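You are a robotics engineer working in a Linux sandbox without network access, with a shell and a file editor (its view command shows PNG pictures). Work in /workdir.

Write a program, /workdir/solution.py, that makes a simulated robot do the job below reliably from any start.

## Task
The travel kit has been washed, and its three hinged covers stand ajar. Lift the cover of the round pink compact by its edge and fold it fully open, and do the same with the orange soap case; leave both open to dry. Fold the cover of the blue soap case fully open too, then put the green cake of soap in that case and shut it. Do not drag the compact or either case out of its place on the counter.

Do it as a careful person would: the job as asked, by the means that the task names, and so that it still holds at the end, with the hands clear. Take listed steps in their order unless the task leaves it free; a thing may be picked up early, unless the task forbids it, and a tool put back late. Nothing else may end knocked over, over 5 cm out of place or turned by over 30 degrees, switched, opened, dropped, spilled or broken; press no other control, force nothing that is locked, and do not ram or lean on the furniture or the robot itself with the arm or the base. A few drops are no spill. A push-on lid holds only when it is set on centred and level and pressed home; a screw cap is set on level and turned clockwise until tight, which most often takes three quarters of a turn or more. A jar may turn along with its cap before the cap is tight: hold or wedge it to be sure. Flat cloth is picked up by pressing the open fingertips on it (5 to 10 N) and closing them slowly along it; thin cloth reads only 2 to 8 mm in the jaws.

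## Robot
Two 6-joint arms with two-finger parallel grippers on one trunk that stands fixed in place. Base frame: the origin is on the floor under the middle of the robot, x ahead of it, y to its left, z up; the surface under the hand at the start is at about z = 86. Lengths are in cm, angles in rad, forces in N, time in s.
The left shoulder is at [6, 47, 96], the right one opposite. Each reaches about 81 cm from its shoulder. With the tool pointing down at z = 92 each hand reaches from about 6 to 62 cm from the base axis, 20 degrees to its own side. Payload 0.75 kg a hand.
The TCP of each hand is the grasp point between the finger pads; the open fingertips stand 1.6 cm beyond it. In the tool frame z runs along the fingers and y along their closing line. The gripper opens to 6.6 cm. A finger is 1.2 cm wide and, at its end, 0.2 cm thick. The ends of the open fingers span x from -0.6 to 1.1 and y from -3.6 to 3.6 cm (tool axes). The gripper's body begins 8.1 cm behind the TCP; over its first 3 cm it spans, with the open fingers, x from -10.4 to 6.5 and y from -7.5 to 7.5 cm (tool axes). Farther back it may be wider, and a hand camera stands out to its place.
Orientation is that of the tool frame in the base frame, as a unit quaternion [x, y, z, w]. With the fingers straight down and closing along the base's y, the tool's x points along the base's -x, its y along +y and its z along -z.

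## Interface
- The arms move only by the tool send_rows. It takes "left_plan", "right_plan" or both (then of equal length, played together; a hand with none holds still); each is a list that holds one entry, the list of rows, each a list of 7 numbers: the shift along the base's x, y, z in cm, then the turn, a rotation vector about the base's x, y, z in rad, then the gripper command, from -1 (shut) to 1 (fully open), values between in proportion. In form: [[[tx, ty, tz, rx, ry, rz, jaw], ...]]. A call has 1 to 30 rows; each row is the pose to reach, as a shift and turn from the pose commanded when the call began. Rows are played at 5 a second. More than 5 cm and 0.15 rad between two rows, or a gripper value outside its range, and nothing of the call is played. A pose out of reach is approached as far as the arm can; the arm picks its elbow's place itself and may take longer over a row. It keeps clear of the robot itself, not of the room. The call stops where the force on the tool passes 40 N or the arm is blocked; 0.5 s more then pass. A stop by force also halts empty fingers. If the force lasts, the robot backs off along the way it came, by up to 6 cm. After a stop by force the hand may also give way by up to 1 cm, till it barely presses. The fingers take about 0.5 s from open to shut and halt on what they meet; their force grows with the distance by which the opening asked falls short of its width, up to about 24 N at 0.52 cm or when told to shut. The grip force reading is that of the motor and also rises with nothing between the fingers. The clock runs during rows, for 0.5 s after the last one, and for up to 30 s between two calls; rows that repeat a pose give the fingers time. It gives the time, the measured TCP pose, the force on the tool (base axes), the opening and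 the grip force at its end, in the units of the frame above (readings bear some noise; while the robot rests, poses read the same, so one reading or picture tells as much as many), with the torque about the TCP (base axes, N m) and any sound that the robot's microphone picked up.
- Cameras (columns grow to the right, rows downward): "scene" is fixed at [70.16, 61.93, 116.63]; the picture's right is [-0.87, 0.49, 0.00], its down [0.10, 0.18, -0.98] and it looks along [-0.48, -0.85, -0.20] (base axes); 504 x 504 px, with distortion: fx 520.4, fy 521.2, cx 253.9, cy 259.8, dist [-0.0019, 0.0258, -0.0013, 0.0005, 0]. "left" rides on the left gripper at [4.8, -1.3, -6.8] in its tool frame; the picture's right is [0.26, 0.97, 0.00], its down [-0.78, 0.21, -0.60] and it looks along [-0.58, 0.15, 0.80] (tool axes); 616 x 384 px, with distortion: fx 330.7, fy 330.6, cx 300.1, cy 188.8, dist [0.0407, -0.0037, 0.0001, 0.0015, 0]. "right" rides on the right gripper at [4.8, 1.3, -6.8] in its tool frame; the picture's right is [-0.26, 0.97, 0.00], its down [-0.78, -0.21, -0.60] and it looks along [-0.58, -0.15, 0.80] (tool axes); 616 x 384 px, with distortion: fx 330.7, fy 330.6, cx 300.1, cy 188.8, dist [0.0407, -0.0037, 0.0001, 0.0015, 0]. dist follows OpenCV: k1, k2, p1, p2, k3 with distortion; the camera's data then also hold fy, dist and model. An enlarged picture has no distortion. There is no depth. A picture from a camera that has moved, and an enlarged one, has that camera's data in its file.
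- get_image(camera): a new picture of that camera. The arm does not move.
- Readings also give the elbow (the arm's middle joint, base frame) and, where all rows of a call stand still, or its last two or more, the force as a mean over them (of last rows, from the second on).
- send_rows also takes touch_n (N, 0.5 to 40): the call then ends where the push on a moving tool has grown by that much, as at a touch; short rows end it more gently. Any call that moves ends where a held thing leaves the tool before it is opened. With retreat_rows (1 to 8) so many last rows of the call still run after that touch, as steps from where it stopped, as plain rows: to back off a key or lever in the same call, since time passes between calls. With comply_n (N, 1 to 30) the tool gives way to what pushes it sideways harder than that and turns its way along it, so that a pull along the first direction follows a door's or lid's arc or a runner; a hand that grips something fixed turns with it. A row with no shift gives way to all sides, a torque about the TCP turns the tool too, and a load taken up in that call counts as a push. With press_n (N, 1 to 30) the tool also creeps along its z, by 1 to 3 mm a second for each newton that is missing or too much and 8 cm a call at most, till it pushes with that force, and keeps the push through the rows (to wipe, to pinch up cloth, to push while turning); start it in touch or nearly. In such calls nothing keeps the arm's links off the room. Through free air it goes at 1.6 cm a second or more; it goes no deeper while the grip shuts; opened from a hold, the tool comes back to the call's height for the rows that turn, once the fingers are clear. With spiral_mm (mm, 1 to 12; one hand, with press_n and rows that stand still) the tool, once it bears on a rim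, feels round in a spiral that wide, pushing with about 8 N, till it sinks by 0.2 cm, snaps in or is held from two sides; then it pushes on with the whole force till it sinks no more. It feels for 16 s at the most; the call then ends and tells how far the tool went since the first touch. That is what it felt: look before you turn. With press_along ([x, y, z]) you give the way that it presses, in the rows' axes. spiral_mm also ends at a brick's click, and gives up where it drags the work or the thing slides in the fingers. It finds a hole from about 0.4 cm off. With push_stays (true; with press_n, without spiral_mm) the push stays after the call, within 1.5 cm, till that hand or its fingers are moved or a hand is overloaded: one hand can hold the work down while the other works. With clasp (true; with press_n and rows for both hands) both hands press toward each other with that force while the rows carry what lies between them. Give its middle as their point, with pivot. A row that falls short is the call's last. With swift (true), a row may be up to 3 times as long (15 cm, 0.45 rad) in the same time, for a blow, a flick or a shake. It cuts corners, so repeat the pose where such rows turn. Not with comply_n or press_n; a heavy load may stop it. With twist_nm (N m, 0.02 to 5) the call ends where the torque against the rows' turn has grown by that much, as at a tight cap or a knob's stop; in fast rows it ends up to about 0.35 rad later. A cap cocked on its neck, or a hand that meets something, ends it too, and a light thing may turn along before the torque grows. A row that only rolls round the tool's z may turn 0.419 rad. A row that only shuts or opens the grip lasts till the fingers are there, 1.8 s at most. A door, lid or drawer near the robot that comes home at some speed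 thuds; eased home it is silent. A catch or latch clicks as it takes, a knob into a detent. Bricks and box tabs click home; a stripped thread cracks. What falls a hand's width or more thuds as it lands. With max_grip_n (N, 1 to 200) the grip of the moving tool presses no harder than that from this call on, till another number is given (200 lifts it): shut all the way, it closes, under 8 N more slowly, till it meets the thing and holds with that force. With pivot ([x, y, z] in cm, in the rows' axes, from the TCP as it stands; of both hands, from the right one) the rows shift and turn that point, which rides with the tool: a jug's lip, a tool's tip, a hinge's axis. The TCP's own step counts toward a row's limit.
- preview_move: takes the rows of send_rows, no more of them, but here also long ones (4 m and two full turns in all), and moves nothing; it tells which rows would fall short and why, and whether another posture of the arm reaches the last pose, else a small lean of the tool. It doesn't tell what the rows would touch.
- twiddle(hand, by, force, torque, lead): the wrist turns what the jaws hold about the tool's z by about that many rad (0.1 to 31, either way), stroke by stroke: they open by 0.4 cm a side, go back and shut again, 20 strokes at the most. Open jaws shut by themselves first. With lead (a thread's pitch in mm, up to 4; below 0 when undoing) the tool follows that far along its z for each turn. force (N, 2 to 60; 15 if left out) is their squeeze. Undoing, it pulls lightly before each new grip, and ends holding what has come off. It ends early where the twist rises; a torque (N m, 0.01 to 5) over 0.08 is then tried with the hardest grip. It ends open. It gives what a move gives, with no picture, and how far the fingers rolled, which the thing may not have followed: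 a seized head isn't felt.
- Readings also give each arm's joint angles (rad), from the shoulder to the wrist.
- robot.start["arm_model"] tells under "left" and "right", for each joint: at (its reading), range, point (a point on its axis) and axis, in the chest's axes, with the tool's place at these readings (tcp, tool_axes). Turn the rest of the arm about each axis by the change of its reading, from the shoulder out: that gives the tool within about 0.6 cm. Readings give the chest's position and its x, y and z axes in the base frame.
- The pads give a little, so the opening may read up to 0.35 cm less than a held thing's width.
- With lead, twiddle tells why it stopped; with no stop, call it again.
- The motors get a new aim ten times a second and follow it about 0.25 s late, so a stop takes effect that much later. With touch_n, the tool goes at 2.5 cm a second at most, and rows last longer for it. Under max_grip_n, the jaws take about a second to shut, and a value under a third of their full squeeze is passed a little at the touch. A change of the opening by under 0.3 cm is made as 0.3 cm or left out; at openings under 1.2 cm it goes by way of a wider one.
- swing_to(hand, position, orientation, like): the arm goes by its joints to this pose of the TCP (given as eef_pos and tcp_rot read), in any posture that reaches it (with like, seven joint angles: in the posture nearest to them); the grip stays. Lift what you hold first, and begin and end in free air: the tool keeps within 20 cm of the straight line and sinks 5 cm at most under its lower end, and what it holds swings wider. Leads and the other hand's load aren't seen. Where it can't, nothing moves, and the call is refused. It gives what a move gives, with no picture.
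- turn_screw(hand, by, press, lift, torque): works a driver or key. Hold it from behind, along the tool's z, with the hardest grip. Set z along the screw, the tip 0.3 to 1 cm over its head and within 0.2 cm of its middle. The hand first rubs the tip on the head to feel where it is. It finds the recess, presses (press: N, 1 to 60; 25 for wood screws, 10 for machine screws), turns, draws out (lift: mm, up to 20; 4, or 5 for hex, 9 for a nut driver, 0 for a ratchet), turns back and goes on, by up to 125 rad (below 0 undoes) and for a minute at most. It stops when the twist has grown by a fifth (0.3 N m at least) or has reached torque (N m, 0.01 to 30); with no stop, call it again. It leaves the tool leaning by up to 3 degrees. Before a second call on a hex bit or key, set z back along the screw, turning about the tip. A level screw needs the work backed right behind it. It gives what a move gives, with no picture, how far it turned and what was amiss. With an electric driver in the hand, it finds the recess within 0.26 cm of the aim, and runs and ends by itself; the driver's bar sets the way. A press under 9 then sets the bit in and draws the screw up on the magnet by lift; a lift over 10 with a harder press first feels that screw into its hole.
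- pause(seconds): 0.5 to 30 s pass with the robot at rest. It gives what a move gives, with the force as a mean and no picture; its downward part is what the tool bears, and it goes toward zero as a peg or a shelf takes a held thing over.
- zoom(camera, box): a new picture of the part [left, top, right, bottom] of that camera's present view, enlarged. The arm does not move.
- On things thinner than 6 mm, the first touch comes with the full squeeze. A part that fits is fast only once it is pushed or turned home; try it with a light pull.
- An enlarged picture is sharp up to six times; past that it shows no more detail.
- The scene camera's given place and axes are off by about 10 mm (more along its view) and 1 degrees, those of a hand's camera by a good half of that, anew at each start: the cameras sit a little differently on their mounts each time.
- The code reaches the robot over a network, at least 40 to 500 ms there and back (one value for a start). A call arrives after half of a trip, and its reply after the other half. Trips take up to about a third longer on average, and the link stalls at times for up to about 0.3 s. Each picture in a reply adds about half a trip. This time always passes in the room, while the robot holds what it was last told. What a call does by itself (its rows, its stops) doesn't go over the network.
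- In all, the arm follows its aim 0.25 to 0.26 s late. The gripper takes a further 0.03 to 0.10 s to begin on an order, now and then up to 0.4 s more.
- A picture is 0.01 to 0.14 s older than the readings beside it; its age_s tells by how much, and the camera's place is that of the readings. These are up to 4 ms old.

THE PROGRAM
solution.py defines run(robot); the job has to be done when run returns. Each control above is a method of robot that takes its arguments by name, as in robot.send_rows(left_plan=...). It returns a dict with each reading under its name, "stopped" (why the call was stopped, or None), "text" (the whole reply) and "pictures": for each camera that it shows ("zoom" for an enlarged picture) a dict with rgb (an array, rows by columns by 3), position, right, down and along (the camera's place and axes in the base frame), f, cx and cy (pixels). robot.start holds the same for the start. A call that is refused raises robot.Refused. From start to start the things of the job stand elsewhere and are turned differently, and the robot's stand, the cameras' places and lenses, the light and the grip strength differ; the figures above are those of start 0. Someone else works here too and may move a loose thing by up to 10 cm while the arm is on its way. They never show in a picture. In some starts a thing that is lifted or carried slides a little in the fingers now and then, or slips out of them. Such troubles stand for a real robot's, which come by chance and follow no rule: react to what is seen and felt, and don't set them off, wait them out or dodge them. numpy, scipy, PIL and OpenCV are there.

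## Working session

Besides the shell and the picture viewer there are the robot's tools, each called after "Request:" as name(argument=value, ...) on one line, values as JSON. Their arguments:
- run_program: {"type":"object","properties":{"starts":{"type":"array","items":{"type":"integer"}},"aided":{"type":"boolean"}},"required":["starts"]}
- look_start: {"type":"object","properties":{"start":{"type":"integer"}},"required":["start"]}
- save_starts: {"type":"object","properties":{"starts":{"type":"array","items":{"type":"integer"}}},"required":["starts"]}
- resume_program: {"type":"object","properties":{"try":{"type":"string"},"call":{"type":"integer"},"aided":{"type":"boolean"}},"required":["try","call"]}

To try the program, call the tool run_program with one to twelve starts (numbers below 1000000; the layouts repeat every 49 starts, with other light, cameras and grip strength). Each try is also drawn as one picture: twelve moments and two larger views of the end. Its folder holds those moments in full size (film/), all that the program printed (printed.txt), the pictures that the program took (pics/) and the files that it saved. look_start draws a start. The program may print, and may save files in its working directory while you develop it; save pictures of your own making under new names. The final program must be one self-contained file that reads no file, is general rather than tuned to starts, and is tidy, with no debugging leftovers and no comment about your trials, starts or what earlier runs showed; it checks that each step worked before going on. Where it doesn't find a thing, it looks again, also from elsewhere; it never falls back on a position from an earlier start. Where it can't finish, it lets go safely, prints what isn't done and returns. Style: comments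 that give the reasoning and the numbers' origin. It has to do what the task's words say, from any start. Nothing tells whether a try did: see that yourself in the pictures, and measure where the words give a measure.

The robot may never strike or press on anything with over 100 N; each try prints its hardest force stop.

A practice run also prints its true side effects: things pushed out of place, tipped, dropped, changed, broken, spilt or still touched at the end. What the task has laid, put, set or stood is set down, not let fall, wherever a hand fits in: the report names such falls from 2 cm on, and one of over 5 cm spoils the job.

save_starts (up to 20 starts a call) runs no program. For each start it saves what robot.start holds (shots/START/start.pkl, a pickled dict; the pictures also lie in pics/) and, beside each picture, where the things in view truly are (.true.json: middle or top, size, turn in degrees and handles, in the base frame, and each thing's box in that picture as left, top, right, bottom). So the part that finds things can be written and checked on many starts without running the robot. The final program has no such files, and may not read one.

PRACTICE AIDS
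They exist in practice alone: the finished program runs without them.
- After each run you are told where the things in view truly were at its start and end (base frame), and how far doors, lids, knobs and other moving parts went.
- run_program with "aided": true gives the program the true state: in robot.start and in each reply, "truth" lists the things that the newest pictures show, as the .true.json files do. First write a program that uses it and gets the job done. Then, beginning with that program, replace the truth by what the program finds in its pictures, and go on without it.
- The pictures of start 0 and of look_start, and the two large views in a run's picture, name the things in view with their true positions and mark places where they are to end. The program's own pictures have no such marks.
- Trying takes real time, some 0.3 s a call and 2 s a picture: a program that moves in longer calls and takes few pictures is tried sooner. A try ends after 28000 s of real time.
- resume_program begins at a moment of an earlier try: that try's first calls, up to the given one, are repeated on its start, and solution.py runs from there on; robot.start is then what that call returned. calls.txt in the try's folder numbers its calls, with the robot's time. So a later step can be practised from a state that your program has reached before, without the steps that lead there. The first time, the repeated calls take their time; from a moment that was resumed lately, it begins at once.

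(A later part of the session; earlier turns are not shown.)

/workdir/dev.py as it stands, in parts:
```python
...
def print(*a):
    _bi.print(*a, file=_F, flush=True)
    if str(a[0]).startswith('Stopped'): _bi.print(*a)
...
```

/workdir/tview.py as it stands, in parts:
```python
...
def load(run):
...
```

```bash
cd /workdir; sed -n '/plan soap/,$p' runs/046_start176/dev.log | cut -c1-190 | head -120
```

```text
plan soap right cost 0.06 [38. -8.]
#128 e[1 1 0] gap 6.6/6.6 F[10 13  0] g0 36.8 -11.1 87.3 -128 0 0 | 50.7 4.7 87.6 -21 0 130 |
 #129 view 23 soap q 0.88 seen 1.00 est [ 37.03 -11.05  51.91   0.  ] chg [-0.05 -0.07  0.01] true [36.8, -11.1, 87.3, -128.0, 0, 0]
#130 e[-1  0  1] gap 6.6/6.6 F[-10 -11   0] g0 36.8 -11.1 87.3 -128 0 0 | 50.7 4.7 87.6 -21 0 130 |
 #131 entry 24 soap q 0.91 seen 0.70 est [ 36.94 -11.13  51.87   0.  ] chg [-0.13 -0.1   0.06] true [36.8, -11.1, 87.3, -128.0, 0, 0]
#132 e[-1  1  2] gap 6.6/6.6 F[1 0 5] g0 36.8 -11.1 87.3 -128 0 0 | 50.7 4.7 87.6 -21 0 130 |
#133 e[-1  1  1] gap 6.6/6.6 F[-1 -2  6] g0 36.8 -11.1 87.3 -128 0 0 | 50.7 4.7 87.6 -21 0 130 |
#135 e[-3  0 -5] gap 5.1/0.0 F[  1   1 -10] g12 36.5 -11.1 91.1 -128 0 0 | 50.7 4.7 87.6 -21 0 130 |
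#137 e[ 0  0 -1] gap 5.1/0.0 F[-12 -16  -4] g12 37.9 -8.1 91.5 149 0 0 | 50.7 4.7 87.6 -21 0 130 |
 #138 in hand 25 q 0.92 seen 0.61 [-0.07  0.03  0.1 ] [0.75 0.68 0.56]
#139 e[ 0  0 -1] gap 5.1/0.0 F[1 2 5] g13 37.8 -8.1 88.4 149 0 0 | 50.7 4.7 87.6 -21 0 130 |
#140 e[ 0  0 -1] gap 5.1/0.0 F[2 1 5] g12 37.8 -8.1 87.4 149 0 0 | 50.7 4.7 87.6 -21 0 130 |
#142 e[-1 -1  0] gap 6.6/6.6 F[ 1  1 -8] g0 37.8 -8.2 87.3 149 0 0 | 50.7 4.7 87.6 -21 0 130 |
#143 e[1 1 1] gap 6.6/6.6 F[7 9 3] g0 37.8 -8.2 87.3 149 0 0 | 50.7 4.7 87.6 -21 0 130 |
#145 e[0 0 3] gap 6.6/6.6 F[11 15  8] g0 37.8 -8.2 87.3 149 0 0 | 50.7 4.7 87.6 -21 0 130 |
#147 e[ 1 -1  1] gap 6.6/6.6 F[-11 -19 -12] g0 37.8 -8.2 87.3 149 0 0 | 50.7 4.7 87.6 -21 0 130 |
 #144 view 26 soap q 0.79 seen 1.00 est [ 37.99  -8.14 -30.88   0.  ] chg [ 0.09 -0.05  0.01] true [37.8, -8.2, 87.3, 149.0, 0, 0]
 #146 view 27 soap q 0.82 seen 1.00 est [ 38.01  -8.16 -30.68   0.  ] chg [ 0.05 -0.03 -0.  ] true [37.8, -8.2, 87.3, 149.0, 0, 0]
 #148 view 28 soap q 0.90 seen 1.00 est [ 37.98  -8.15 -30.84   0.  ] chg [-0.09  0.05 -0.02] true [37.8, -8.2, 87.3, 149.0, 0, 0]
plan soap left cost 1.10 direct
#150 e[ 0  0 -1] gap 6.6/6.6 F[10  2  8] g0 37.8 -8.2 87.3 149 0 0 | 50.7 4.7 87.6 -21 0 130 |
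#153 e[0 0 2] gap 6.6/6.6 F[-8 12 -2] g0 37.8 -8.2 87.3 149 0 0 | 50.7 4.7 87.6 -21 0 130 |
 #154 view 29 blue case LOST est [ 50.96   4.68 -20.92 128.9 ] chg  true [50.7, 4.7, 87.6, -21.0, 0, 130.0]
#156 e[0 0 1] gap 6.6/6.6 F[ 1 -3 -7] g0 37.8 -8.2 87.3 149 0 0 | 50.7 4.7 87.6 -21 0 130 |
#158 e[1 1 3] gap 6.6/6.6 F[ 2 -1  7] g0 37.8 -8.2 87.3 149 0 0 | 50.7 4.7 87.6 -21 0 130 |
#160 e[-1  1  2] gap 6.6/6.6 F[ -2   0 -10] g0 37.8 -8.2 87.3 149 0 0 | 50.7 4.7 87.6 -21 0 130 |
 #157 view 30 blue case q 0.68 seen 1.00 est [ 50.87   4.96 -21.31 128.01] chg [-0.1   0.11 -0.07] true [50.7, 4.7, 87.6, -21.0, 0, 130.0]
 #159 view 31 blue case q 0.54 seen 0.99 est [ 50.96   4.92 -21.05 128.82] chg [ 0.1  -0.38  0.11] true [50.7, 4.7, 87.6, -21.0, 0, 130.0]
 #161 view 32 blue case q 0.76 seen 0.86 est [ 50.99   4.88 -21.19 129.1 ] chg [ 0.01 -0.08 -0.1 ] true [50.7, 4.7, 87.6, -21.0, 0, 130.0]
#163 e[ 0  0 -1] gap 6.6/6.6 F[ 2 -3  8] g0 37.8 -8.2 87.3 149 0 0 | 50.7 4.7 87.6 -21 0 130 |
#164 e[-2 -1 -1] gap 6.6/6.6 F[-11  28  -9] g0 37.8 -8.2 87.3 149 0 0 | 50.7 4.7 87.6 -21 0 130 |
 #165 view 33 soap q 0.93 seen 1.00 est [ 38.03  -8.12 -30.42   0.  ] chg [0.07 0.28 0.25] true [37.8, -8.2, 87.3, 149.0, 0, 0]
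#166 e[ 0  1 -3] gap 6.6/6.6 F[ 2 -5  7] g0 36.4 -14.9 87.3 152 0 0 | 50.7 4.7 87.6 -21 0 130 |
 #167 entry 34 soap LOST est [ 38.03  -8.12 -30.42   0.  ] chg  true [36.4, -14.9, 87.3, 152.0, 0, 0]
#168 e[1 0 4] gap 6.6/6.6 F[ -2   5 -11] g0 36.4 -14.9 87.3 152 0 0 | 50.7 4.7 87.6 -21 0 130 |
 #169 view 35 soap LOST est [ 38.03  -8.12 -30.42   0.  ] chg  true [36.4, -14.9, 87.3, 152.0, 0, 0]
#171 e[1 0 0] gap 6.6/6.6 F[  7 -18   6] g0 36.4 -14.9 87.3 152 0 0 | 50.7 4.7 87.6 -21 0 130 |
#173 e[-1  1  1] gap 6.6/6.6 F[ 1 -4  7] g0 36.4 -14.9 87.3 152 0 0 | 50.7 4.7 87.6 -21 0 130 |
#175 e[ 2  0 -2] gap 6.6/6.6 F[-14  15 -11] g0 36.4 -14.9 87.3 152 0 0 | 50.7 4.7 87.6 -21 0 130 |
 #172 view 36 soap q 0.72 seen 1.00 est [ 36.51 -14.55 -29.52   0.  ] chg [-0.07  0.15  0.05] true [36.4, -14.9, 87.3, 152.0, 0, 0]
 #174 view 37 soap q 0.74 seen 1.00 est [ 36.53 -14.61 -28.86   0.  ] chg [ 0.01 -0.09 -0.  ] true [36.4, -14.9, 87.3, 152.0, 0, 0]
 #176 view 38 soap q 0.68 seen 1.00 est [ 36.59 -14.64 -28.86   0.  ] chg [ 0.16 -0.03  0.09] true [36.4, -14.9, 87.3, 152.0, 0, 0]
#178 e[ 0 -1 -1] gap 6.6/6.6 F[-9 25 -7] g0 36.4 -14.9 87.3 152 0 0 | 50.7 4.7 87.6 -21 0 130 |
plan soap right cost 0.01 [ 38. -12.]
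#181 e[-1  0  1] gap 6.6/6.6 F[11 -1  9] g0 36.4 -14.9 87.3 152 0 0 | 50.7 4.7 87.6 -21 0 130 |
#183 e[-1  0  0] gap 6.6/6.6 F[-11 -11  -5] g0 36.4 -14.9 87.3 152 0 0 | 50.7 4.7 87.6 -21 0 130 |
 #184 view 39 soap q 0.93 seen 1.00 est [ 36.73 -14.77 -28.1    0.  ] chg [ 0.19 -0.25  0.02] true [36.4, -14.9, 87.3, 152.0, 0, 0]
#185 e[-1 -1  3] gap 6.6/6.6 F[2 1 5] g0 36.4 -14.9 87.3 152 0 0 | 50.7 4.7 87.6 -21 0 130 |
 #186 entry 40 soap q 0.94 seen 0.69 est [ 36.76 -14.87 -27.69   0.  ] chg [ 0.03 -0.13  0.06] true [36.4, -14.9, 87.3, 152.0, 0, 0]
#187 e[-1  0  2] gap 6.6/6.6 F[1 2 5] g0 36.4 -14.9 87.3 152 0 0 | 50.7 4.7 87.6 -21 0 130 |
#188 e[0 0 0] gap 6.6/6.6 F[1 2 7] g0 36.4 -14.9 87.3 152 0 0 | 50.7 4.7 87.6 -21 0 130 |
#190 e[ 0 -2 -2] gap 5.1/0.0 F[ 0  2 -9] g12 36.4 -15.1 91.6 152 0 0 | 50.7 4.7 87.6 -21 0 130 |
#191 e[0 0 0] gap 5.1/0.0 F[-12 -14  -3] g13 37.5 -12.1 91.7 150 0 0 | 50.7 4.7 87.6 -21 0 130 |
 #192 in hand 41 q 0.91 seen 0.62 [-0.03  0.08 -0.06] [0.18 0.34 0.43]
#193 e[0 0 0] gap 5.1/0.0 F[2 1 5] g13 37.6 -12 88.5 150 0 0 | 50.7 4.7 87.6 -21 0 130 |
#194 e[0 0 1] gap 5.1/0.0 F[2 2 4] g13 37.6 -11.9 87.5 150 0 0 | 50.7 4.7 87.6 -21 0 130 |
#196 e[-1  0  0] gap 6.6/6.6 F[ 1  2 -8] g0 37.6 -12 87.3 150 0 0 | 50.7 4.7 87.6 -21 0 130 |
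#198 e[0 1 1] gap 6.6/6.6 F[5 6 0] g0 37.6 -12 87.3 150 0 0 | 50.7 4.7 87.6 -21 0 130 |
#200 e[-1  0  2] gap 6.6/6.6 F[0 2 6] g0 37.6 -12 87.3 150 0 0 | 50.7 4.7 87.6 -21 0 130 |
#202 e[ 1 -1  1] gap 6.6/6.6 F[-10 -15 -10] g0 37.6 -12 87.3 150 0 0 | 50.7 4.7 87.6 -21 0 130 |
 #199 view 42 soap q 0.78 seen 1.00 est [ 37.91 -11.96 -30.57   0.  ] chg [ 0.06 -0.07  0.01] true [37.6, -12.0, 87.3, 150.0, 0, 0]
 #201 view 43 soap q 0.81 seen 1.00 est [ 37.92 -11.94 -30.23   0.  ] chg [0.02 0.05 0.01] true [37.6, -12.0, 87.3, 150.0, 0, 0]
 #203 view 44 soap q 0.86 seen 1.00 est [ 37.9  -11.93 -30.47   0.  ] chg [-0.05  0.02 -0.01] true [37.6, -12.0, 87.3, 150.0, 0, 0]
plan soap left cost 1.71 direct
#204 e[0 0 0] gap 6.6/6.6 F[10  1  8] g0 37.6 -12 87.3 150 0 0 | 50.7 4.7 87.6 -21 0 130 |
#207 e[-1  2  2] gap 6.6/6.6 F[-8 10  0] g0 37.6 -12 87.3 150 0 0 | 50.7 4.7 87.6 -21 0 130 |
 #208 view 45 blue case LOST est [ 51.07   4.83 -21.11 128.76] chg  true [50.7, 4.7, 87.6, -21.0, 0, 130.0]
#210 e[0 0 0] gap 6.6/6.6 F[  1   0 -10] g0 37.6 -12 87.3 150 0 0 | 50.7 4.7 87.6 -21 0 130 |
#212 e[ 1  0 -1] gap 6.6/6.6 F[-14  23 -12] g0 37.6 -12 87.3 150 0 0 | 50.7 4.7 87.6 -21 0 130 |
#214 e[-1 -1  1] gap 6.6/6.6 F[ 19 -14   8] g0 37.6 -12 87.3 150 0 0 | 50.7 4.7 87.6 -21 0 130 |
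 #211 view 46 blue case q 0.69 seen 1.00 est [ 51.05   4.94 -21.12 127.63] chg [-0.05  0.22 -0.04] true [50.7, 4.7, 87.6, -21.0, 0, 130.0]
 #213 view 47 blue case q 0.68 seen 0.92 est [ 51.1    4.85 -20.8  128.5 ] chg [ 0.03 -0.14  0.07] true [50.7, 4.7, 87.6, -21.0, 0, 130.0]
 #215 view 48 blue case q 0.77 seen 0.88 est [ 51.11   4.82 -20.95 128.73] chg [ 0.01 -0.07 -0.07] true [50.7, 4.7, 87.6, -21.0, 0, 130.0]
#217 e[0 1 1] gap 6.6/6.6 F[ 2 -2  6] g0 37.6 -12 87.3 150 0 0 | 50.7 4.7 87.6 -21 0 130 |
#218 e[ 1  1 -3] gap 6.6/6.6 F[-8 27 -7] g0 37.6 -12 87.3 150 0 0 | 50.7 4.7 87.6 -21 0 130 |
 #219 view 49 soap q 0.93 seen 1.00 est [ 37.92 -11.95 -29.93   0.  ] chg [0.05 0.08 0.03] true [37.6, -12.0, 87.3, 150.0, 0, 0]
#220 e[ 0  1 -1] gap 6.6/6.6 F[ 2 -6  7] g0 37.6 -12 87.3 150 0 0 | 50.7 4.7 87.6 -21 0 130 |
 #221 entry 50 soap q 0.92 seen 0.74 est [ 37.91 -11.9  -29.55   0.  ] chg [-0.    0.06 -0.01] true [37.6, -12.0, 87.3, 150.0, 0, 0]
#222 e[ 0  1 -1] gap 6.6/6.6 F[-8 21  2] g0 37.6 -12 87.3 150 0 0 | 50.7 4.7 87.6 -21 0 130 |
#223 e[-1  1 -1] gap 6.6/6.6 F[-9 22  1] g0 37.6 -12 87.3 150 0 0 | 50.7 4.7 87.6 -21 0 130 |
#225 e[0 1 0] gap 5.1/0.0 F[ -1   3 -11] g12 37.6 -12 91.7 150 0 0 | 50.7 4.7 87.6 -21 0 130 |
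  #226 STOP stopped in row 17 (left hand): the held thing left the tool; the commanded pose is now the measured one
blocked stopped in row 17 (left hand): the held thing left the tool; the commanded pose is now the measured one
#226 e[0 0 0] gap 3.2/0.0 F[1 0 0] g0 44.8 -1.7 87.3 166 0 0 | 50.7 4.7 87.6 -21 0 130 |
#228 e[-1 -1  7] gap 6.6/6.6 F[ 14 -18   0] g0 44.8 -1.7 87.3 166 0 0 | 50.7 4.7 87.6 -21 0 130 |
#230 e[ 0 -1  1] gap 6.6/6.6 F[ 14 -16   2] g0 44.8 -1.7 87.3 166 0 0 | 50.7 4.7 87.6 -21 0 130 |
#233 e[0 0 0] gap 6.6/6.6 F[ 2 -3 -6] g0 44.8 -1.7 87.3 166 0 0 | 50.7 4.7 87.6 -21 0 130 |
#235 e[ 0  1 -2] gap 6.6/6.6 F[-1  3  3] g0 44.8 -1.7 87.3 166 0 0 | 50.7 4.7 87.6 -21 0 130 |
#237 e[-1  1  2] gap 6.6/6.6 F[ -2  -1 -10] g0 44.8 -1.7 87.3 166 0 0 | 50.7 4.7 87.6 -21 0 130 |
 #234 view 52 blue case q 0.68 seen 1.00 est [ 51.1    4.91 -21.17 127.59] chg [-0.01  0.3  -0.04] true [50.7, 4.7, 87.6, -21.0, 0, 130.0]
 #236 view 53 blue case q 0.53 seen 0.96 est [ 51.11   4.86 -20.97 128.63] chg [ 0.01 -0.09  0.02] true [50.7, 4.7, 87.6, -21.0, 0, 130.0]
 #238 view 54 blue case q 0.74 seen 0.89 est [ 51.13   4.81 -21.08 128.81] chg [ 0.01 -0.11 -0.03] true [50.7, 4.7, 87.6, -21.0, 0, 130.0]
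#240 e[ 0  1 -1] gap 6.6/6.6 F[ 3 -2  6] g0 44.8 -1.7 87.3 166 0 0 | 50.7 4.7 87.6 -21 0 130 |
soap in case False
#242 e[0 0 1] gap 6.6/6.6 F[ 5 -4 -4] g0 44.8 -1.7 87.3 166 0 0 | 50.7 4.7 87.6 -21 0 130 |
#244 e[ 0 -1 -2] gap 6.6/6.6 F[-11  24 -12] g0 44.8 -1.7 87.3 166 0 0 | 50.7 4.7 87.6 -21 0 130 |
#246 e[0 0 1] gap 6.6/6.6 F[ 17 -16   8] g0 44.8 -1.7 87.3 166 0 0 | 50.7 4.7 87.6 -21 0 130 |
 #243 view 55 soap q 0.73 seen 1.00 est [ 45.18  -1.64 -13.93   0.  ] chg [-0.1   0.01 -0.01] true [44.8, -1.7, 87.3, 166.0, 0, 0]
 #245 view 56 soap q 0.81 seen 1.00 est [ 45.21  -1.63 -13.58   0.  ] chg [ 0.06  0.02 -0.01] true [44.8, -1.7, 87.3, 166.0, 0, 0]
 #247 view 57 soap q 0.73 seen 1.00 est [ 45.22  -1.64 -13.59   0.  ] chg [ 0.02 -0.03  0.03] true [44.8, -1.7, 87.3, 166.0, 0, 0]
plan soap left cost 1.97 direct
#249 e[ 0 -1  0] gap 6.6/6.6 F[-12  13  -3] g0 44.8 -1.7 87.3 166 0 0 | 50.7 4.7 87.6 -21 0 130 |
 #250 view 58 blue case LOST est [ 51.13   4.81 -21.09 128.8 ] chg  true [50.7, 4.7, 87.6, -21.0, 0, 130.0]
#252 e[1 0 0] gap 6.6/6.6 F[ 0 -1 -9] g0 44.8 -1.7 87.3 166 0 0 | 50.7 4.7 87.6 -21 0 130 |
#254 e[-1  0 -1] gap 6.6/6.6 F[ 1 -2  6] g0 44.8 -1.7 87.3 166 0 0 | 50.7 4.7 87.6 -21 0 130 |
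#256 e[ 1 -1  2] gap 6.6/6.6 F[ 0 -2 -8] g0 44.8 -1.7 87.3 166 0 0 | 50.7 4.7 87.6 -21 0 130 |
 #253 view 59 blue case q 0.69 seen 1.00 est [ 51.08   4.86 -21.22 127.83] chg [-0.02  0.3  -0.03] true [50.7, 4.7, 87.6, -21.0, 0, 130.0]
 #255 view 60 blue case q 0.54 seen 0.96 est [ 51.12   4.81 -21.03 128.68] chg [ 0.04 -0.1   0.03] true [50.7, 4.7, 87.6, -21.0, 0, 130.0]
 #257 view 61 blue case q 0.76 seen 0.88 est [ 51.13   4.76 -21.09 128.94] chg [ 0.01 -0.1  -0.03] true [50.7, 4.7, 87.6, -21.0, 0, 130.0]
#259 e[ 1 -1  0] gap 6.6/6.6 F[ 3 -3  7] g0 44.8 -1.7 87.3 166 0 0 | 50.7 4.7 87.6 -21 0 130 |
#260 e[-2  1  0] gap 6.6/6.6 F[-13  24  -8] g0 44.8 -1.7 87.3 166 0 0 | 50.7 4.7 87.6 -21 0 130 |
 #261 view 62 soap q 0.91 seen 1.00 est [ 45.16  -1.64 -13.54   0.  ] chg [-0.18  0.03  0.09] true [44.8, -1.7, 87.3, 166.0, 0, 0]
#262 e[ 0 -1 -1] gap 6.6/6.6 F[ 4 -5  7] g0 44.8 -1.7 87.3 166 0 0 | 50.7 4.7 87.6 -21 0 130 |
 #263 entry 63 soap q 0.94 seen 0.73 est [ 45.05  -1.58 -13.74   0.  ] chg [-0.15  0.07  0.01] true [44.8, -1.7, 87.3, 166.0, 0, 0]
#264 e[0 0 0] gap 6.6/6.6 F[-11  18   1] g0 44.8 -1.7 87.3 166 0 0 | 50.7 4.7 87.6 -21 0 130 |
#265 e[ 0 -1  1] gap 6.6/6.6 F[-12  20   1] g0 44.8 -1.7 87.3 166 0 0 | 50.7 4.7 87.6 -21 0 130 |
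  #267 STOP stopped in row 4 (left hand): the held thing left the tool; the commanded pose is now the measured one
blocked stopped in row 4 (left hand): the held thing left the tool; the commanded pose is now the measured one
#267 e[0 0 0] gap 2.6/0.0 F[-2  3 -1] g0 44.7 -1.8 87.3 168 0 0 | 50.7 4.7 87.6 -21 0 130 |
#269 e[2 3 4] gap 6.6/6.6 F[ 15 -24   1] g0 44.7 -1.8 87.3 168 0 0 | 50.7 4.7 87.6 -21 0 130 |
```

```bash
cd /workdir; sed -n '/#267 e/,$p' runs/046_start176/dev.log | grep -v " view " | cut -c1-170 | tail -42; cat runs/046_start176/printed.txt; ls runs/046_start176 | head -100 | tr '\n' ' '; for d in runs/03[78]_* runs/046*; do n=$(grep -c "STOP.*left the tool" $d/dev.log); [ $n -gt 0 ] && echo $d $n $(grep -c "plan soap" $d/dev.log) $(grep "STOP.*left the tool" $d/dev.log | grep -o "row [0-9]* ([a-z]*" | tr '\n' ' '); done; ls -d runs/03[78]_* runs/046* | wc -l
```

```text
#281 e[-2 -1  1] gap 6.6/6.6 F[ 3 -2  8] g0 44.7 -1.8 87.3 168 0 0 | 50.7 4.7 87.6 -21 0 130 |
soap in case False
#283 e[-1  0  0] gap 6.6/6.6 F[  1   2 -11] g0 44.7 -1.8 87.3 168 0 0 | 50.7 4.7 87.6 -21 0 130 |
#285 e[0 3 0] gap 6.6/6.6 F[-9 23 -9] g0 44.7 -1.8 87.3 168 0 0 | 50.7 4.7 87.6 -21 0 130 |
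#287 e[0 0 0] gap 6.6/6.6 F[ 16 -18   8] g0 44.7 -1.8 87.3 168 0 0 | 50.7 4.7 87.6 -21 0 130 |
plan soap left cost 1.81 direct
#290 e[ 0  0 -1] gap 6.6/6.6 F[-12  14  -3] g0 44.7 -1.8 87.3 168 0 0 | 50.7 4.7 87.6 -21 0 130 |
#292 e[-1 -1  0] gap 6.6/6.6 F[-14  26 -10] g0 44.7 -1.8 87.3 168 0 0 | 50.7 4.7 87.6 -21 0 130 |
#294 e[ 1  0 -1] gap 6.6/6.6 F[ 1 -3  6] g0 44.7 -1.8 87.3 168 0 0 | 50.7 4.7 87.6 -21 0 130 |
 #295 entry 73 soap q 0.94 seen 0.74 est [ 44.98  -1.71 -12.04   0.  ] chg [-0.13  0.04  0.01] true [44.7, -1.8, 87.3, 168.0, 0, 0]
#296 e[1 0 1] gap 6.6/6.6 F[-12  20   0] g0 44.7 -1.8 87.3 168 0 0 | 50.7 4.7 87.6 -21 0 130 |
#297 e[ 0 -1  1] gap 6.6/6.6 F[-13  20   0] g0 44.7 -1.8 87.3 168 0 0 | 50.7 4.7 87.6 -21 0 130 |
#299 e[ 2  2 -4] gap 5.1/0.0 F[ -1   2 -11] g16 44.6 -1.7 91.2 168 0 0 | 50.7 4.7 87.6 -21 0 130 |
  #300 STOP stopped in row 8 (left hand): the held thing left the tool; the commanded pose is now the measured one
blocked stopped in row 8 (left hand): the held thing left the tool; the commanded pose is now the measured one
#300 e[0 0 0] gap 3.1/0.0 F[ 10 -10   5] g0 47.5 1.3 88.3 156 50 0 | 51.3 5.8 87.6 -22 0 130 |
#302 e[-2  0  4] gap 6.6/6.6 F[ 16 -20   1] g0 47.5 1.3 88.3 156 50 0 | 51.3 5.8 87.6 -22 0 130 |
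#304 e[ 0  0 -1] gap 6.6/6.6 F[ 14 -18   2] g0 47.5 1.3 88.3 156 50 0 | 51.3 5.8 87.6 -22 0 130 |
#307 e[-1  0 -1] gap 6.6/6.6 F[ -1   1 -11] g0 47.5 1.3 88.3 156 50 0 | 51.3 5.8 87.6 -22 0 130 |
#309 e[0 1 0] gap 6.6/6.6 F[-14  23 -11] g0 47.5 1.3 88.3 156 50 0 | 51.3 5.8 87.6 -22 0 130 |
#311 e[ 0  0 -1] gap 6.6/6.6 F[ 20 -15   9] g0 47.5 1.3 88.3 156 50 0 | 51.3 5.8 87.6 -22 0 130 |
#314 e[ 0 -1  0] gap 6.6/6.6 F[ 3 -2  7] g0 47.5 1.3 88.3 156 50 0 | 51.3 5.8 87.6 -22 0 130 |
soap in case False
#316 e[ 0 -1  1] gap 6.6/6.6 F[ 3 -4 -3] g0 47.5 1.3 88.3 156 50 0 | 51.3 5.8 87.6 -22 0 130 |
#318 e[-1  2  0] gap 6.6/6.6 F[-11  20  -9] g0 47.5 1.3 88.3 156 50 0 | 51.3 5.8 87.6 -22 0 130 |
#320 e[1 0 0] gap 6.6/6.6 F[ 18 -16   8] g0 47.5 1.3 88.3 156 50 0 | 51.3 5.8 87.6 -22 0 130 |
#322 e[-2  1  1] gap 6.6/6.6 F[ 9 -1  6] g0 47.5 1.3 88.3 156 50 0 | 51.3 5.8 87.6 -22 0 130 |
#324 e[ 0  1 -2] gap 6.6/6.6 F[-10 -16 -10] g0 47.5 1.3 88.3 156 50 0 | 51.3 5.8 87.6 -22 0 130 |
#326 e[ 0  1 -1] gap 6.6/6.6 F[16 14  5] g0 47.5 1.3 88.3 156 50 0 | 51.3 5.8 87.6 -22 0 130 |
#328 e[-1 -1 -1] gap 6.6/6.6 F[-2 -4  2] g0 47.5 1.3 88.3 156 50 0 | 51.3 5.8 87.6 -22 0 130 |
#331 e[ 2  0 -1] gap 6.6/6.6 F[11  2  7] g0 47.5 1.3 88.3 156 50 0 | 51.3 5.8 87.6 -22 0 130 |
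#332 e[-2  0  1] gap 6.6/6.6 F[ -9   9 -14] g0 47.5 1.3 88.3 156 50 0 | 51.3 5.8 87.6 -22 0 130 |
#334 e[-1  0  0] gap 6.6/6.6 F[-12  14 -16] g0 47.5 1.3 88.3 156 50 0 | 51.3 5.8 87.6 -22 0 130 |
#336 e[-1  0  0] gap 6.6/6.6 F[  6 -17  14] g0 47.5 1.3 88.3 156 50 0 | 51.3 5.8 87.6 -22 0 130 |
#338 e[ 0 -1  0] gap 6.6/6.6 F[  5 -11   9] g0 47.5 1.3 88.3 156 50 0 | 51.3 5.8 87.6 -22 0 130 |
#340 e[ 0 -1  0] gap 6.6/6.6 F[10 -2 12] g0 47.5 1.3 88.3 156 50 0 | 51.3 5.8 87.6 -22 0 130 |
#341 e[ 1 -1  1] gap 6.6/6.6 F[ -8  -7 -11] g0 47.5 1.3 88.3 156 50 0 | 51.3 5.8 87.6 -22 0 130 |
#343 e[ 0 -2 -2] gap 6.6/6.6 F[-10 -12 -14] g0 47.5 1.3 88.3 156 50 0 | 51.3 5.8 87.6 -22 0 130 |
#345 e[ 0 -1  1] gap 6.6/6.6 F[ 6 15 12] g0 47.5 1.3 88.3 156 50 0 | 51.3 5.8 87.6 -22 0 130 |
#347 e[-1  0  0] gap 6.6/6.6 F[ 6 12  9] g0 47.5 1.3 88.3 156 50 0 | 51.3 5.8 87.6 -22 0 130 |
Stopped: the soap is nowhere to be seen. Not done: putting the soap in, shutting the blue case, checking the open covers.
#349 e[0 0 0] gap 6.6/6.6 F[8 1 6] g0 47.5 1.3 88.3 156 50 0 | 51.3 5.8 87.6 -22 0 130 |
Stopped: the soap is nowhere to be seen. Not done: putting the soap in, shutting the blue case, checking the open covers.
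all.pkl calls.txt dev.log film film.png log.pkl ov08_pink.jpg ov09_pink.jpg ov10_pink.jpg ov11_orange.jpg ov12_orange.jpg ov13_orange.jpg ov14_orange.jpg ov15_orange.jpg ov16_orange.jpg ov17_blue.jpg ov18_blue.jpg ov19_blue.jpg ov20_blue.jpg ov21_blue.jpg ov22_blue.jpg ov23_soap.jpg ov24_soap.jpg ov25_hand.jpg ov26_soap.jpg ov27_soap.jpg ov28_soap.jpg ov29_blue.jpg ov30_blue.jpg ov31_blue.jpg ov32_blue.jpg ov33_soap.jpg ov34_soap.jpg ov35_soap.jpg ov36_soap.jpg ov37_soap.jpg ov38_soap.jpg ov39_soap.jpg ov40_soap.jpg ov41_hand.jpg ov42_soap.jpg ov43_soap.jpg ov44_soap.jpg ov45_blue.jpg ov46_blue.jpg ov47_blue.jpg ov48_blue.jpg ov49_soap.jpg ov50_soap.jpg ov52_blue.jpg ov53_blue.jpg ov54_blue.jpg ov55_soap.jpg ov56_soap.jpg ov57_soap.jpg ov58_blue.jpg ov59_blue.jpg ov60_blue.jpg ov61_blue.jpg ov62_soap.jpg ov63_soap.jpg ov65_blue.jpg ov66_blue.jpg ov67_blue.jpg ov68_soap.jpg ov69_soap.jpg ov70_soap.jpg ov71_blue.jpg ov72_soap.jpg ov73_soap.jpg ov75_blue.jpg ov76_blue.jpg ov77_blue.jpg pics printed.txt snap.pkl solution.py runs/037_start172 1 1 row 5 (left
runs/038_start184 1 1 row 18 (right
runs/038_start193 1 2 row 14 (left
runs/046_start164 1 3 row 10 (left
runs/046_start168 1 2 row 5 (left
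runs/046_start175 1 2 row 10 (right
runs/046_start176 3 6 row 17 (left row 4 (left row 8 (left
32
```

View /workdir/runs/046_start176/ov29_blue.jpg

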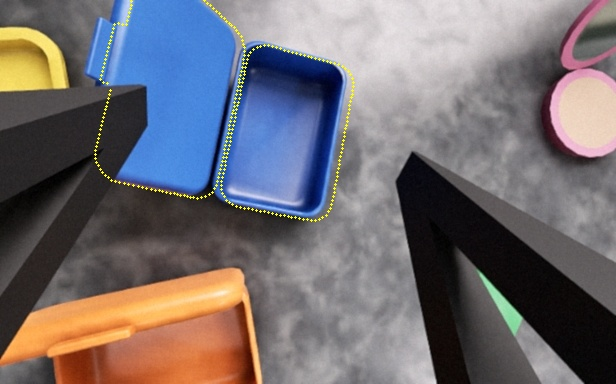

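```bash
cd /workdir; cat src/30_vision.py src/64_shut.py; cat exp.py; cat build.sh; python -c "
import pickle;print(list(pickle.load(open('runs/046_start176/snap.pkl','rb'))))"
```

```text
# ---------------------------------------------------------------- pictures
# Things are measured by fitting their outline to the edge of their colour.

def inside(polygon, pixels, margin):
    """Which pixels lie in a convex polygon (in cv2.convexHull's order) or within a margin of it."""
    edge = np.roll(polygon, -1, 0) - polygon
    normal = np.c_[edge[:, 1], -edge[:, 0]] / (np.linalg.norm(edge, axis=1)[:, None] + 1e-9)
    return (pixels @ normal.T - (polygon * normal).sum(1)).max(1) < margin


def along_normals(image, pixels, normals, steps):
    where = pixels[:, None] + steps[None, :, None] * normals[:, None]
    return map_coordinates(image, [where[..., 1], where[..., 0]], order=1, mode="nearest")


def box_sums(profiles, width):
    """Means of the `width` samples up to, and of those after, each sample of the profiles' middle."""
    total = np.cumsum(profiles, 1)
    return ((total[:, width:-width] - total[:, :-2 * width]) / width,
            (total[:, 2 * width:] - total[:, width:-width]) / width)


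def peak(values, index):
    """Offset of the peaks at `index` in each row, from a parabola through their neighbours."""
    rows, index = np.arange(len(values)), np.clip(index, 1, values.shape[1] - 2)
    before, top, after = values[rows, index - 1], values[rows, index], values[rows, index + 1]
    return np.clip(0.5 * (before - after) / np.minimum(before - 2 * top + after, -1e-6), -1, 1)


def robust_step(slopes, offsets, scale, information, start):
    """The change of the parameters that best moves an outline by `offsets` pixels, under a prior
    centred on zero. Offsets far over `scale` count little. Also gives the outline's information."""
    step = np.zeros(len(start))
    for _ in range(6):
        # Neighbouring samples err alike, so each counts as if it were four times as uncertain.
        weights = 1 / (1 + ((offsets - slopes @ step) / scale) ** 2) / (2 * scale) ** 2
        gained = slopes.T @ (slopes * weights[:, None])
        step = np.linalg.solve(gained + information, slopes.T @ (weights * offsets) - information @ start)
    return step, gained


class View:
    """A picture of a hand camera. `place` and `axes` are set to the best known camera pose."""

    def __init__(self, picture, side, gap):
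        self.side, self.gap = side, gap
        self.focal = np.array([picture["f"], picture.get("fy", picture["f"])])
        self.centre = np.array([picture["cx"], picture["cy"]])
        self.distortion = picture.get("dist", np.zeros(5))
        place, mount = camera_mount(side)
        tool = axes(np.array(picture["right"]), np.array(picture["down"])) @ mount.T
        self.joints = inverse(side, np.array(picture["position"]) - tool @ place, tool)
        self.place, self.axes = place, mount

        # The counter is grey, so the nearly grey pixels give the colour cast.
        image = cv2.GaussianBlur(picture["rgb"].astype(np.float32), (0, 0), 0.7)
        some = image[::4, ::4].reshape(-1, 3)
        top = some.max(1)
        grey = some[(top > 50) & (top < 235) & (top - some.min(1) < 0.3 * top)]
        if len(grey) > 100:
            image /= np.median(grey / grey.mean(1, keepdims=True), axis=0).astype(np.float32)
        self.channels = red, green, blue = cv2.split(image)
        a, b = red - (green + blue) / 2, 0.866 * (green - blue)
        self.value = image.max(2)
        self.hue = np.degrees(np.arctan2(b, a))
        self.saturation = np.hypot(a, b) / (self.value + 12)  # the 12 keeps dark noise colourless
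        self.glare = ((picture["rgb"].max(2) > 245) & (self.saturation < 0.1)).astype(np.float32)
        self.free = np.ones(self.value.shape, np.uint8)
        self.strengths = {}

    def strength(self, colour):
        """How strongly each pixel has this colour."""
        if colour not in self.strengths:
            off = np.abs((self.hue - colour.hue + 180) % 360 - 180)
            self.strengths[colour] = self.saturation * np.clip((colour.width + 12 - off) / 12, 0, 1)
        return self.strengths[colour]

    def mask(self, colour):
        return ((self.strength(colour) > colour.saturation) & (self.free > 0)).astype(np.uint8)

    def pixels(self, points):
        local = (points - self.place) @ self.axes
        flat = local[:, :2] / np.maximum(local[:, 2:], 0.3)
        r2 = np.minimum((flat ** 2).sum(1, keepdims=True), 2.5)
        k1, k2, p1, p2, _ = self.distortion
        skew = 2 * flat[:, :1] * flat[:, 1:] * [p1, p2] + (r2 + 2 * flat ** 2) * [p2, p1]
        return (flat * (1 + k1 * r2 + k2 * r2 ** 2) + skew) * self.focal + self.centre

    def ground(self, pixel, height):
        """The point at this height that a pixel shows, or None above the horizon."""
        ray = self.axes @ np.r_[(pixel - self.centre) / self.focal, 1]
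        return self.place + ray * (height - self.place[2]) / ray[2] if ray[2] < -0.15 else None

    def hull(self, solid):
        return cv2.convexHull(self.pixels(solid).astype(np.float32))[:, 0]

    def hide(self, solids):
        """Mark what lies behind these convex solids as unseen."""
        for solid in solids:
            polygon = np.round(self.hull(solid)).astype(np.int32)
            cv2.fillConvexPoly(self.free, polygon, 0)
            cv2.polylines(self.free, [polygon], True, 0, 9)

    def sees(self, pixels):
        size = np.array(self.free.shape[::-1])
        column, row = np.clip(np.round(pixels), 0, size - 1).astype(int).T
        return ((pixels > 4) & (pixels < size - 5)).all(1) & (self.free[row, column] > 0)

    def outline(self, solids):
        """Points every 4 pixels on the joint outline of convex solids, with outward normals in
        the picture and the number of their solid."""
        corners = [self.pixels(solid) for solid in solids]
        hulls = [cv2.convexHull(c.astype(np.float32), returnPoints=False)[:, 0] for c in corners]
        found = []
        for k, (solid, corner, first) in enumerate(zip(solids, corners, hulls)):
            second = np.roll(first, -1)
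            edge = corner[second] - corner[first]
            length = np.linalg.norm(edge, axis=1) + 1e-9
            run = np.r_[0, np.cumsum(length)]
            at = np.linspace(0, run[-1], int(np.clip(run[-1] / 4, 4, 500)), endpoint=False) + 1e-6
            i = np.searchsorted(run, at) - 1
            share = ((at - run[i]) / length[i])[:, None]
            points = solid[first[i]] * (1 - share) + solid[second[i]] * share
            keep = np.ones(len(at), bool)
            for other in set(range(len(solids))) - {k}:
                keep &= ~inside(corners[other][hulls[other]], self.pixels(points), 2.5)
            found.append(np.c_[points, edge[i, 1] / length[i], -edge[i, 0] / length[i], np.full(len(at), k)][keep])
        found = np.vstack(found)
        return found[:, :3], found[:, 3:5], found[:, 5]

    def slopes(self, points, normals, motions):
        """Pixels that outline points move along their normals, for a unit of each motion."""
        now = self.pixels(points)
        return np.array([((self.pixels(points + 1e-4 * m) - now) * normals).sum(1) / 1e-4 for m in motions]).T

    def colour_edges(self, colour, pixels, normals, reach):
        """Where along the normals a colour ends, and whether it does so at all."""
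        steps = np.arange(-reach - 3, reach + 3.1, 0.5)
        inner, outer = box_sums(along_normals(self.strength(colour), pixels, normals, steps), 5)
        drop = (inner - outer) / (inner + colour.saturation) * (inner > colour.saturation) * (outer < 0.7 * inner)
        drop *= 1 - 0.3 * (steps[5:-5] / (reach + 1)) ** 2  # of two edges, rather the nearer
        # Hue is blurred more than brightness: the steepest change nearby is the exact edge.
        rgb = np.stack([along_normals(channel, pixels, normals, steps) for channel in self.channels], -1)
        steep = np.linalg.norm(np.gradient(rgb, axis=1), axis=2)
        best = (steep * (np.abs(np.arange(len(steps)) - drop.argmax(1)[:, None] - 5.5) <= 3)).argmax(1)
        return steps[best] + 0.5 * peak(steep, best), drop.max(1) > 0.2


def rigid_motions(points, origin):
    return [*np.eye(3), *[np.cross(axis, points - origin) for axis in np.eye(3)]]


class Fit:
    """A thing's outline fitted to a view. `change` is how the thing appears moved from the frame
    (origin, heading) and cover angle that were expected: shift, turn vector, cover angle."""

    def __init__(self, view, thing, origin, heading, angle, spread):
        self.change, self.gained = np.zeros(7), np.zeros((7, 7))
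        self.quality = self.seen = self.length = 0.0
        prior, per_cm = np.linalg.inv(spread), view.focal[0] / np.linalg.norm(origin - view.place)
        for reach in (*np.geomspace(2 * per_cm, 3, 6).round(), 3):  # edges are sought up to 2 cm away
            place, frame = origin + self.change[:3], turn(self.change[3:6]) @ heading
            self.solids = [solid @ frame.T + place for solid in thing.solids(angle + self.change[6])]
            outlines = [(thing.colour, *view.outline(self.solids))]
            if thing.shape is Compact:  # glare can turn its rim white, but not the powder
                powder = view.outline([Compact.powder @ frame.T + place, self.solids[1]])
                outlines.append((BEIGE, *[column[powder[2] == 0] for column in powder]))
            edges = [(points, normals, part, *view.colour_edges(colour, view.pixels(points), normals, reach))
                     for colour, points, normals, part in outlines]
            points, normals, part, offsets, found = map(np.concatenate, zip(*edges))
            visible = view.sees(view.pixels(points))
            if visible.sum() < 20:
                self.quality = 0.0
                return
            found &= visible
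            swing = np.cross(frame[:, 1], points - place - frame @ thing.shape.hinge) * (part > 0)[:, None]
            slopes = view.slopes(points, normals, rigid_motions(points, place) + [swing])
            step, self.gained = robust_step(slopes[found], offsets[found], reach / 5, prior, self.change)
            self.change += step
            # Quality: the share of the visible outline that lies on an edge, to a pixel or 0.6 mm.
            # Where glare turns the base white, no edge is expected, on half of the outline at most.
            misses = (offsets - slopes @ step)[found] / max(1, 0.06 * per_cm)
            white = along_normals(view.glare, view.pixels(points), normals, np.array([-3]))[:, 0] > 0.5
            expected = max(np.sum(visible & (found | ~white | (part > 0))), visible.sum() / 2)
            self.quality = np.exp(-0.5 * misses ** 2).sum() / expected
            self.seen, self.length = visible.mean(), 4 * expected / per_cm


def guess_poses(view, thing, angles):
    """Likely poses of a thing in a view: for each patch of its colour, those headings and cover
    angles whose outline has that colour just inside it and not just outside."""
    mask = view.mask(thing.colour)
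    _, _, stats, _ = cv2.connectedComponentsWithStats(cv2.morphologyEx(mask, cv2.MORPH_CLOSE, np.ones((5, 5))))
    guesses = []
    for left, top, width, height, area in sorted(stats[1:].tolist(), key=lambda s: -s[4])[:5]:
        middle = np.array([left + width / 2, top + height / 2])
        spot = view.ground(middle, COUNTER + 2.5)
        if spot is None:
            continue
        per_cm = view.focal[0] / max((spot - view.place) @ view.axes[:, 2], 5)
        if not 8 < area / per_cm ** 2 < 220:  # cm2: from the compact's rim to an open case
            continue
        # A window of 24 cm round the patch, at 4 pixels a cm.
        scale = 4 / per_cm
        warp = np.c_[np.eye(2) * scale, 48 - middle * scale]
        window = cv2.warpAffine(cv2.GaussianBlur(mask.astype(np.float32), (0, 0), 0.4 / scale), warp, (96, 96))
        ranked = []
        for heading in np.arange(0, 360 if thing.shape.cover else 180, 15) * DEG:
            for angle in angles:
                hulls = [view.hull(solid @ about_z(heading).T + [*spot[:2], COUNTER]) * scale
                         for solid in thing.solids(angle)[:2]]
                corner = (np.vstack(hulls).min(0) + np.vstack(hulls).max(0)) / 2 - 36
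                shape = np.zeros((72, 72), np.float32)
                for hull in hulls:
                    cv2.fillConvexPoly(shape, np.round((hull - corner) * 8).astype(np.int32), 1, shift=3)
                band = shape - cv2.blur(shape, (7, 7))
                _, match, _, at = cv2.minMaxLoc(cv2.matchTemplate(window, band, cv2.TM_CCORR))
                shift = (np.array(at) - warp[:, 2] - corner) / scale
                moved = view.ground(middle + shift, COUNTER + 2.5)
                if moved is not None:
                    ranked.append((match / np.linalg.norm(band), np.r_[moved[:2], heading, angle]))
        chosen = []
        for _, pose in sorted(ranked, key=lambda r: -r[0]):
            if len(chosen) < 5 and all(np.abs(wrap(pose[2:] - other[2:])).max() > 25 * DEG for other in chosen):
                chosen.append(pose)
        guesses += chosen
    return guesses


# The last 4 cm of a finger as the hand camera sees it: tip and back corners in the tool frame.
FINGER_END = np.array([[x, y, z] for z, xs, ys in ((1.6, (0.69, -0.3), (0.02, 0.17)), (-2.4, (1.5, -1.72), (0.4, 1.9)))
                       for x in xs for y in ys])


def fit_fingers(view, spread):
    """The camera's error on its mount (shift, turn vector), from the dark fingers' outline.
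    Also gives its information and the share of the outline that fits."""
    light = np.clip(view.value / np.median(view.value[:200, 230:390]), 0, 0.8)
    place, mount = camera_mount(view.side)
    error, prior = np.zeros(6), np.linalg.inv(spread)
    for reach in (50, 40, 25, 15, 8, 5, 3, 3):
        view.place, view.axes = place + error[:3], turn(error[3:]) @ mount
        points, normals, _ = view.outline(both_fingers(FINGER_END, view.gap))
        keep = (points[:, 2] > -1.3) & view.sees(view.pixels(points))
        if keep.sum() < 20:
            return error, None, 0.0
        points, normals = points[keep], normals[keep]
        width = int(max(3, 0.6 * reach))
        steps = np.arange(-reach - width / 2, reach + width / 2 + 0.1, 0.5)
        inner, outer = box_sums(along_normals(light, view.pixels(points), normals, steps), width)
        best, found = (outer - inner).argmax(1), (outer - inner).max(1) > 0.06
        offsets = steps[best + width] + 0.25 + 0.5 * peak(outer - inner, best)
        slopes = -view.slopes(points, normals, rigid_motions(points, view.place))
        step, gained = robust_step(slopes[found], offsets[found], reach / 5, prior, error)
        error += step
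    return error, gained, np.mean(found & (np.abs(offsets) < 1))


# ---------------------------------------------------------------- shutting a cover
# With the soap in it, the base stays put under a push that is square to the cover; a push down on
# a cover that leans back would slide it. So a finger first gets behind the cover and brings it
# over, and then the shut fingers press it home from above.

BROUGHT_OVER = 55 * DEG
# Places on the cover's outer face for the fingertip, from the hinge and 1 cm or more from its edges.
SPOTS = np.array([(-5.6, 0, 1.1), (-5, 3.3, 1.1), (-5, -3.3, 1.1), (-5.9, 3.7, 1.1), (-5.9, -3.7, 1.1)])
STANDOFF = 1.0  # the finger comes and goes this far from the cover


def push_poses(tool, opening, spot, start, until):
    """A stroke in which a finger, its tip over `spot` on the cover, pushes it without sliding on
    it. Gives how squarely it pushes (a cosine), or None if it would slip off or the hand would touch."""
    def outward(angle):
        return about_y(angle if until else angle / 2) @ UP  # past upright, a push from above will do

    fingers, finger = both_fingers(FINGER, opening), np.sign(tool[:, 1] @ outward(start))
    pushing = (fingers[int(finger < 0)] if opening else np.vstack(fingers)) @ tool.T
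    place = Case.hinge + about_y(start) @ spot - tool @ (FINGERTIPS + [0, finger * opening / 2, 0]) + 3 * outward(start)
    angles = np.linspace(start, until, int((start - until) / (12 * DEG)) + 2)
    poses, square = [], 1.0
    for angle in angles:
        for _ in range(3 if poses else 6):
            gaps = from_cover(Case, pushing + place, angle)
            place = place - gaps.min() * outward(angle)
        square = min(square, from_cover(Case, pushing + place + STANDOFF * outward(angle), angle).min() / STANDOFF)
        if abs(gaps.min()) > 0.1 or square < 0.7:
            return None
        poses.append((place, tool, opening, angle))
        lever = pushing[gaps.argmin()] + place - Case.hinge
        place = place + about_y(angles[1] - angles[0]) @ lever - lever
    first, last = [(place + STANDOFF * outward(angle), tool, opening, angle) for place, _, _, angle in (poses[0], poses[-1])]
    hand = hand_points(opening) @ tool.T
    for place, _, _, angle in [backed_off(end, share * APPROACH) for end in (first, last) for share in (0, 0.25, 0.5, 1)]:
        if min(from_cover(Case, hand + place, angle).min(), Case.base_distance(hand + place).min()) < 0.7:
            return None
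    if min(Case.base_distance(hand + place).min() for place, *_ in poses) < 0.5:
        return None
    return square, [backed_off(first), first, *poses, last, backed_off(last)]


def shutting_choices(arms, thing):
    """Pushes on the cover as it stands, the handiest first, with their cost."""
    start = thing.pose[3]
    until, openings, spots = (BROUGHT_OVER, (0, FULL_GAP), SPOTS) if start > BROUGHT_OVER + 25 * DEG else (0, [0], SPOTS[:1])
    middle, tools = Case.hinge + about_y(start) @ SPOTS[0], []
    for heading, pitch, roll in product(range(0, 360, 6), (15, 25, 35, 43, 51, 57, 62, 66, 69, 72, 76, 80), (-20, 0, 20, 160, 180, 200)):
        along = about_z(heading * DEG) @ about_y(np.pi - pitch * DEG) @ UP
        # The fingers close across the cover to hook it, and level to press it.
        tool = np.roll(axes(along, about_y(start) @ UP if until else np.cross(UP, along)), -1, 1) @ about_z((roll + 90) * DEG)
        for arm in arms:
            q = arm.joints(*thing.placed([(middle - 3 * along, tool)])[0])
            if joint_margin(q) > 0:
                tools.append((posture_cost(q) + 3 * shortfall(min(arm.room([q], 0.0, [thing])), SAFE_ROOM + 1), tool))
    for (_, tool), opening, spot in product(sorted(tools, key=lambda entry: entry[0]), openings, spots):
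        found = push_poses(tool, opening, spot, start, until)
        if found:  # a push off the middle tends to turn the base
            yield 3 * (1 - found[0]) + 0.1 * abs(spot[1]), found[1]
def run(robot):
    try:
        J = _restore(robot); W = J.world
        old = Job.soap_in_hand
        def drop(s, arm, grip):
            Job.soap_in_hand = old
            place, tool = arm.pose(arm.aim); h = W.blue.frame()[1]
            arm.line(place + h @ [DROP[0], DROP[1], 0], about_z(DROP[2] * DEG) @ tool)
            arm.set_opening(FULL_GAP); robot.pause(seconds=1); _N[0] += 1
            raise Blocked('dropped')
        if DROP: Job.soap_in_hand = drop
        if LOC: J.locate(W.soap)
        J.put_soap_in()
        print('DONE')
        if SHUT: J.move_cover(W.blue, 0)
    except GiveUp as e: print('Stopped', e)
    finally: _save()
SHUT = False; LOC = True
DROP = None
#!/bin/bash
# ./build.sh exp [run call] : core + hooks + exp.py (+ state of that run at that call); ./build.sh dev : core + hooks ; ./build.sh : final
cd /workdir
case "$1" in
exp) cat src/*.py dev.py exp.py > solution.py
  [ -n "$2" ] && python3 -c "
import pickle,base64;print('_CALL=$3;_STATE=%r'%base64.b64encode(pickle.load(open('runs/$2/snap.pkl','rb'))[$3]))" >> solution.py;;
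dev) cat src/*.py dev.py devrun.py > solution.py;;
*) cat src/*.py > solution.py;;
esac
python3 -m py_compile solution.py && rm -rf __pycache__
[24, 41, 46, 63, 65, 82, 87, 104, 108, 126, 129, 163, 165, 178, 184, 217, 219, 240, 259, 261, 281, 291, 293, 314]
```

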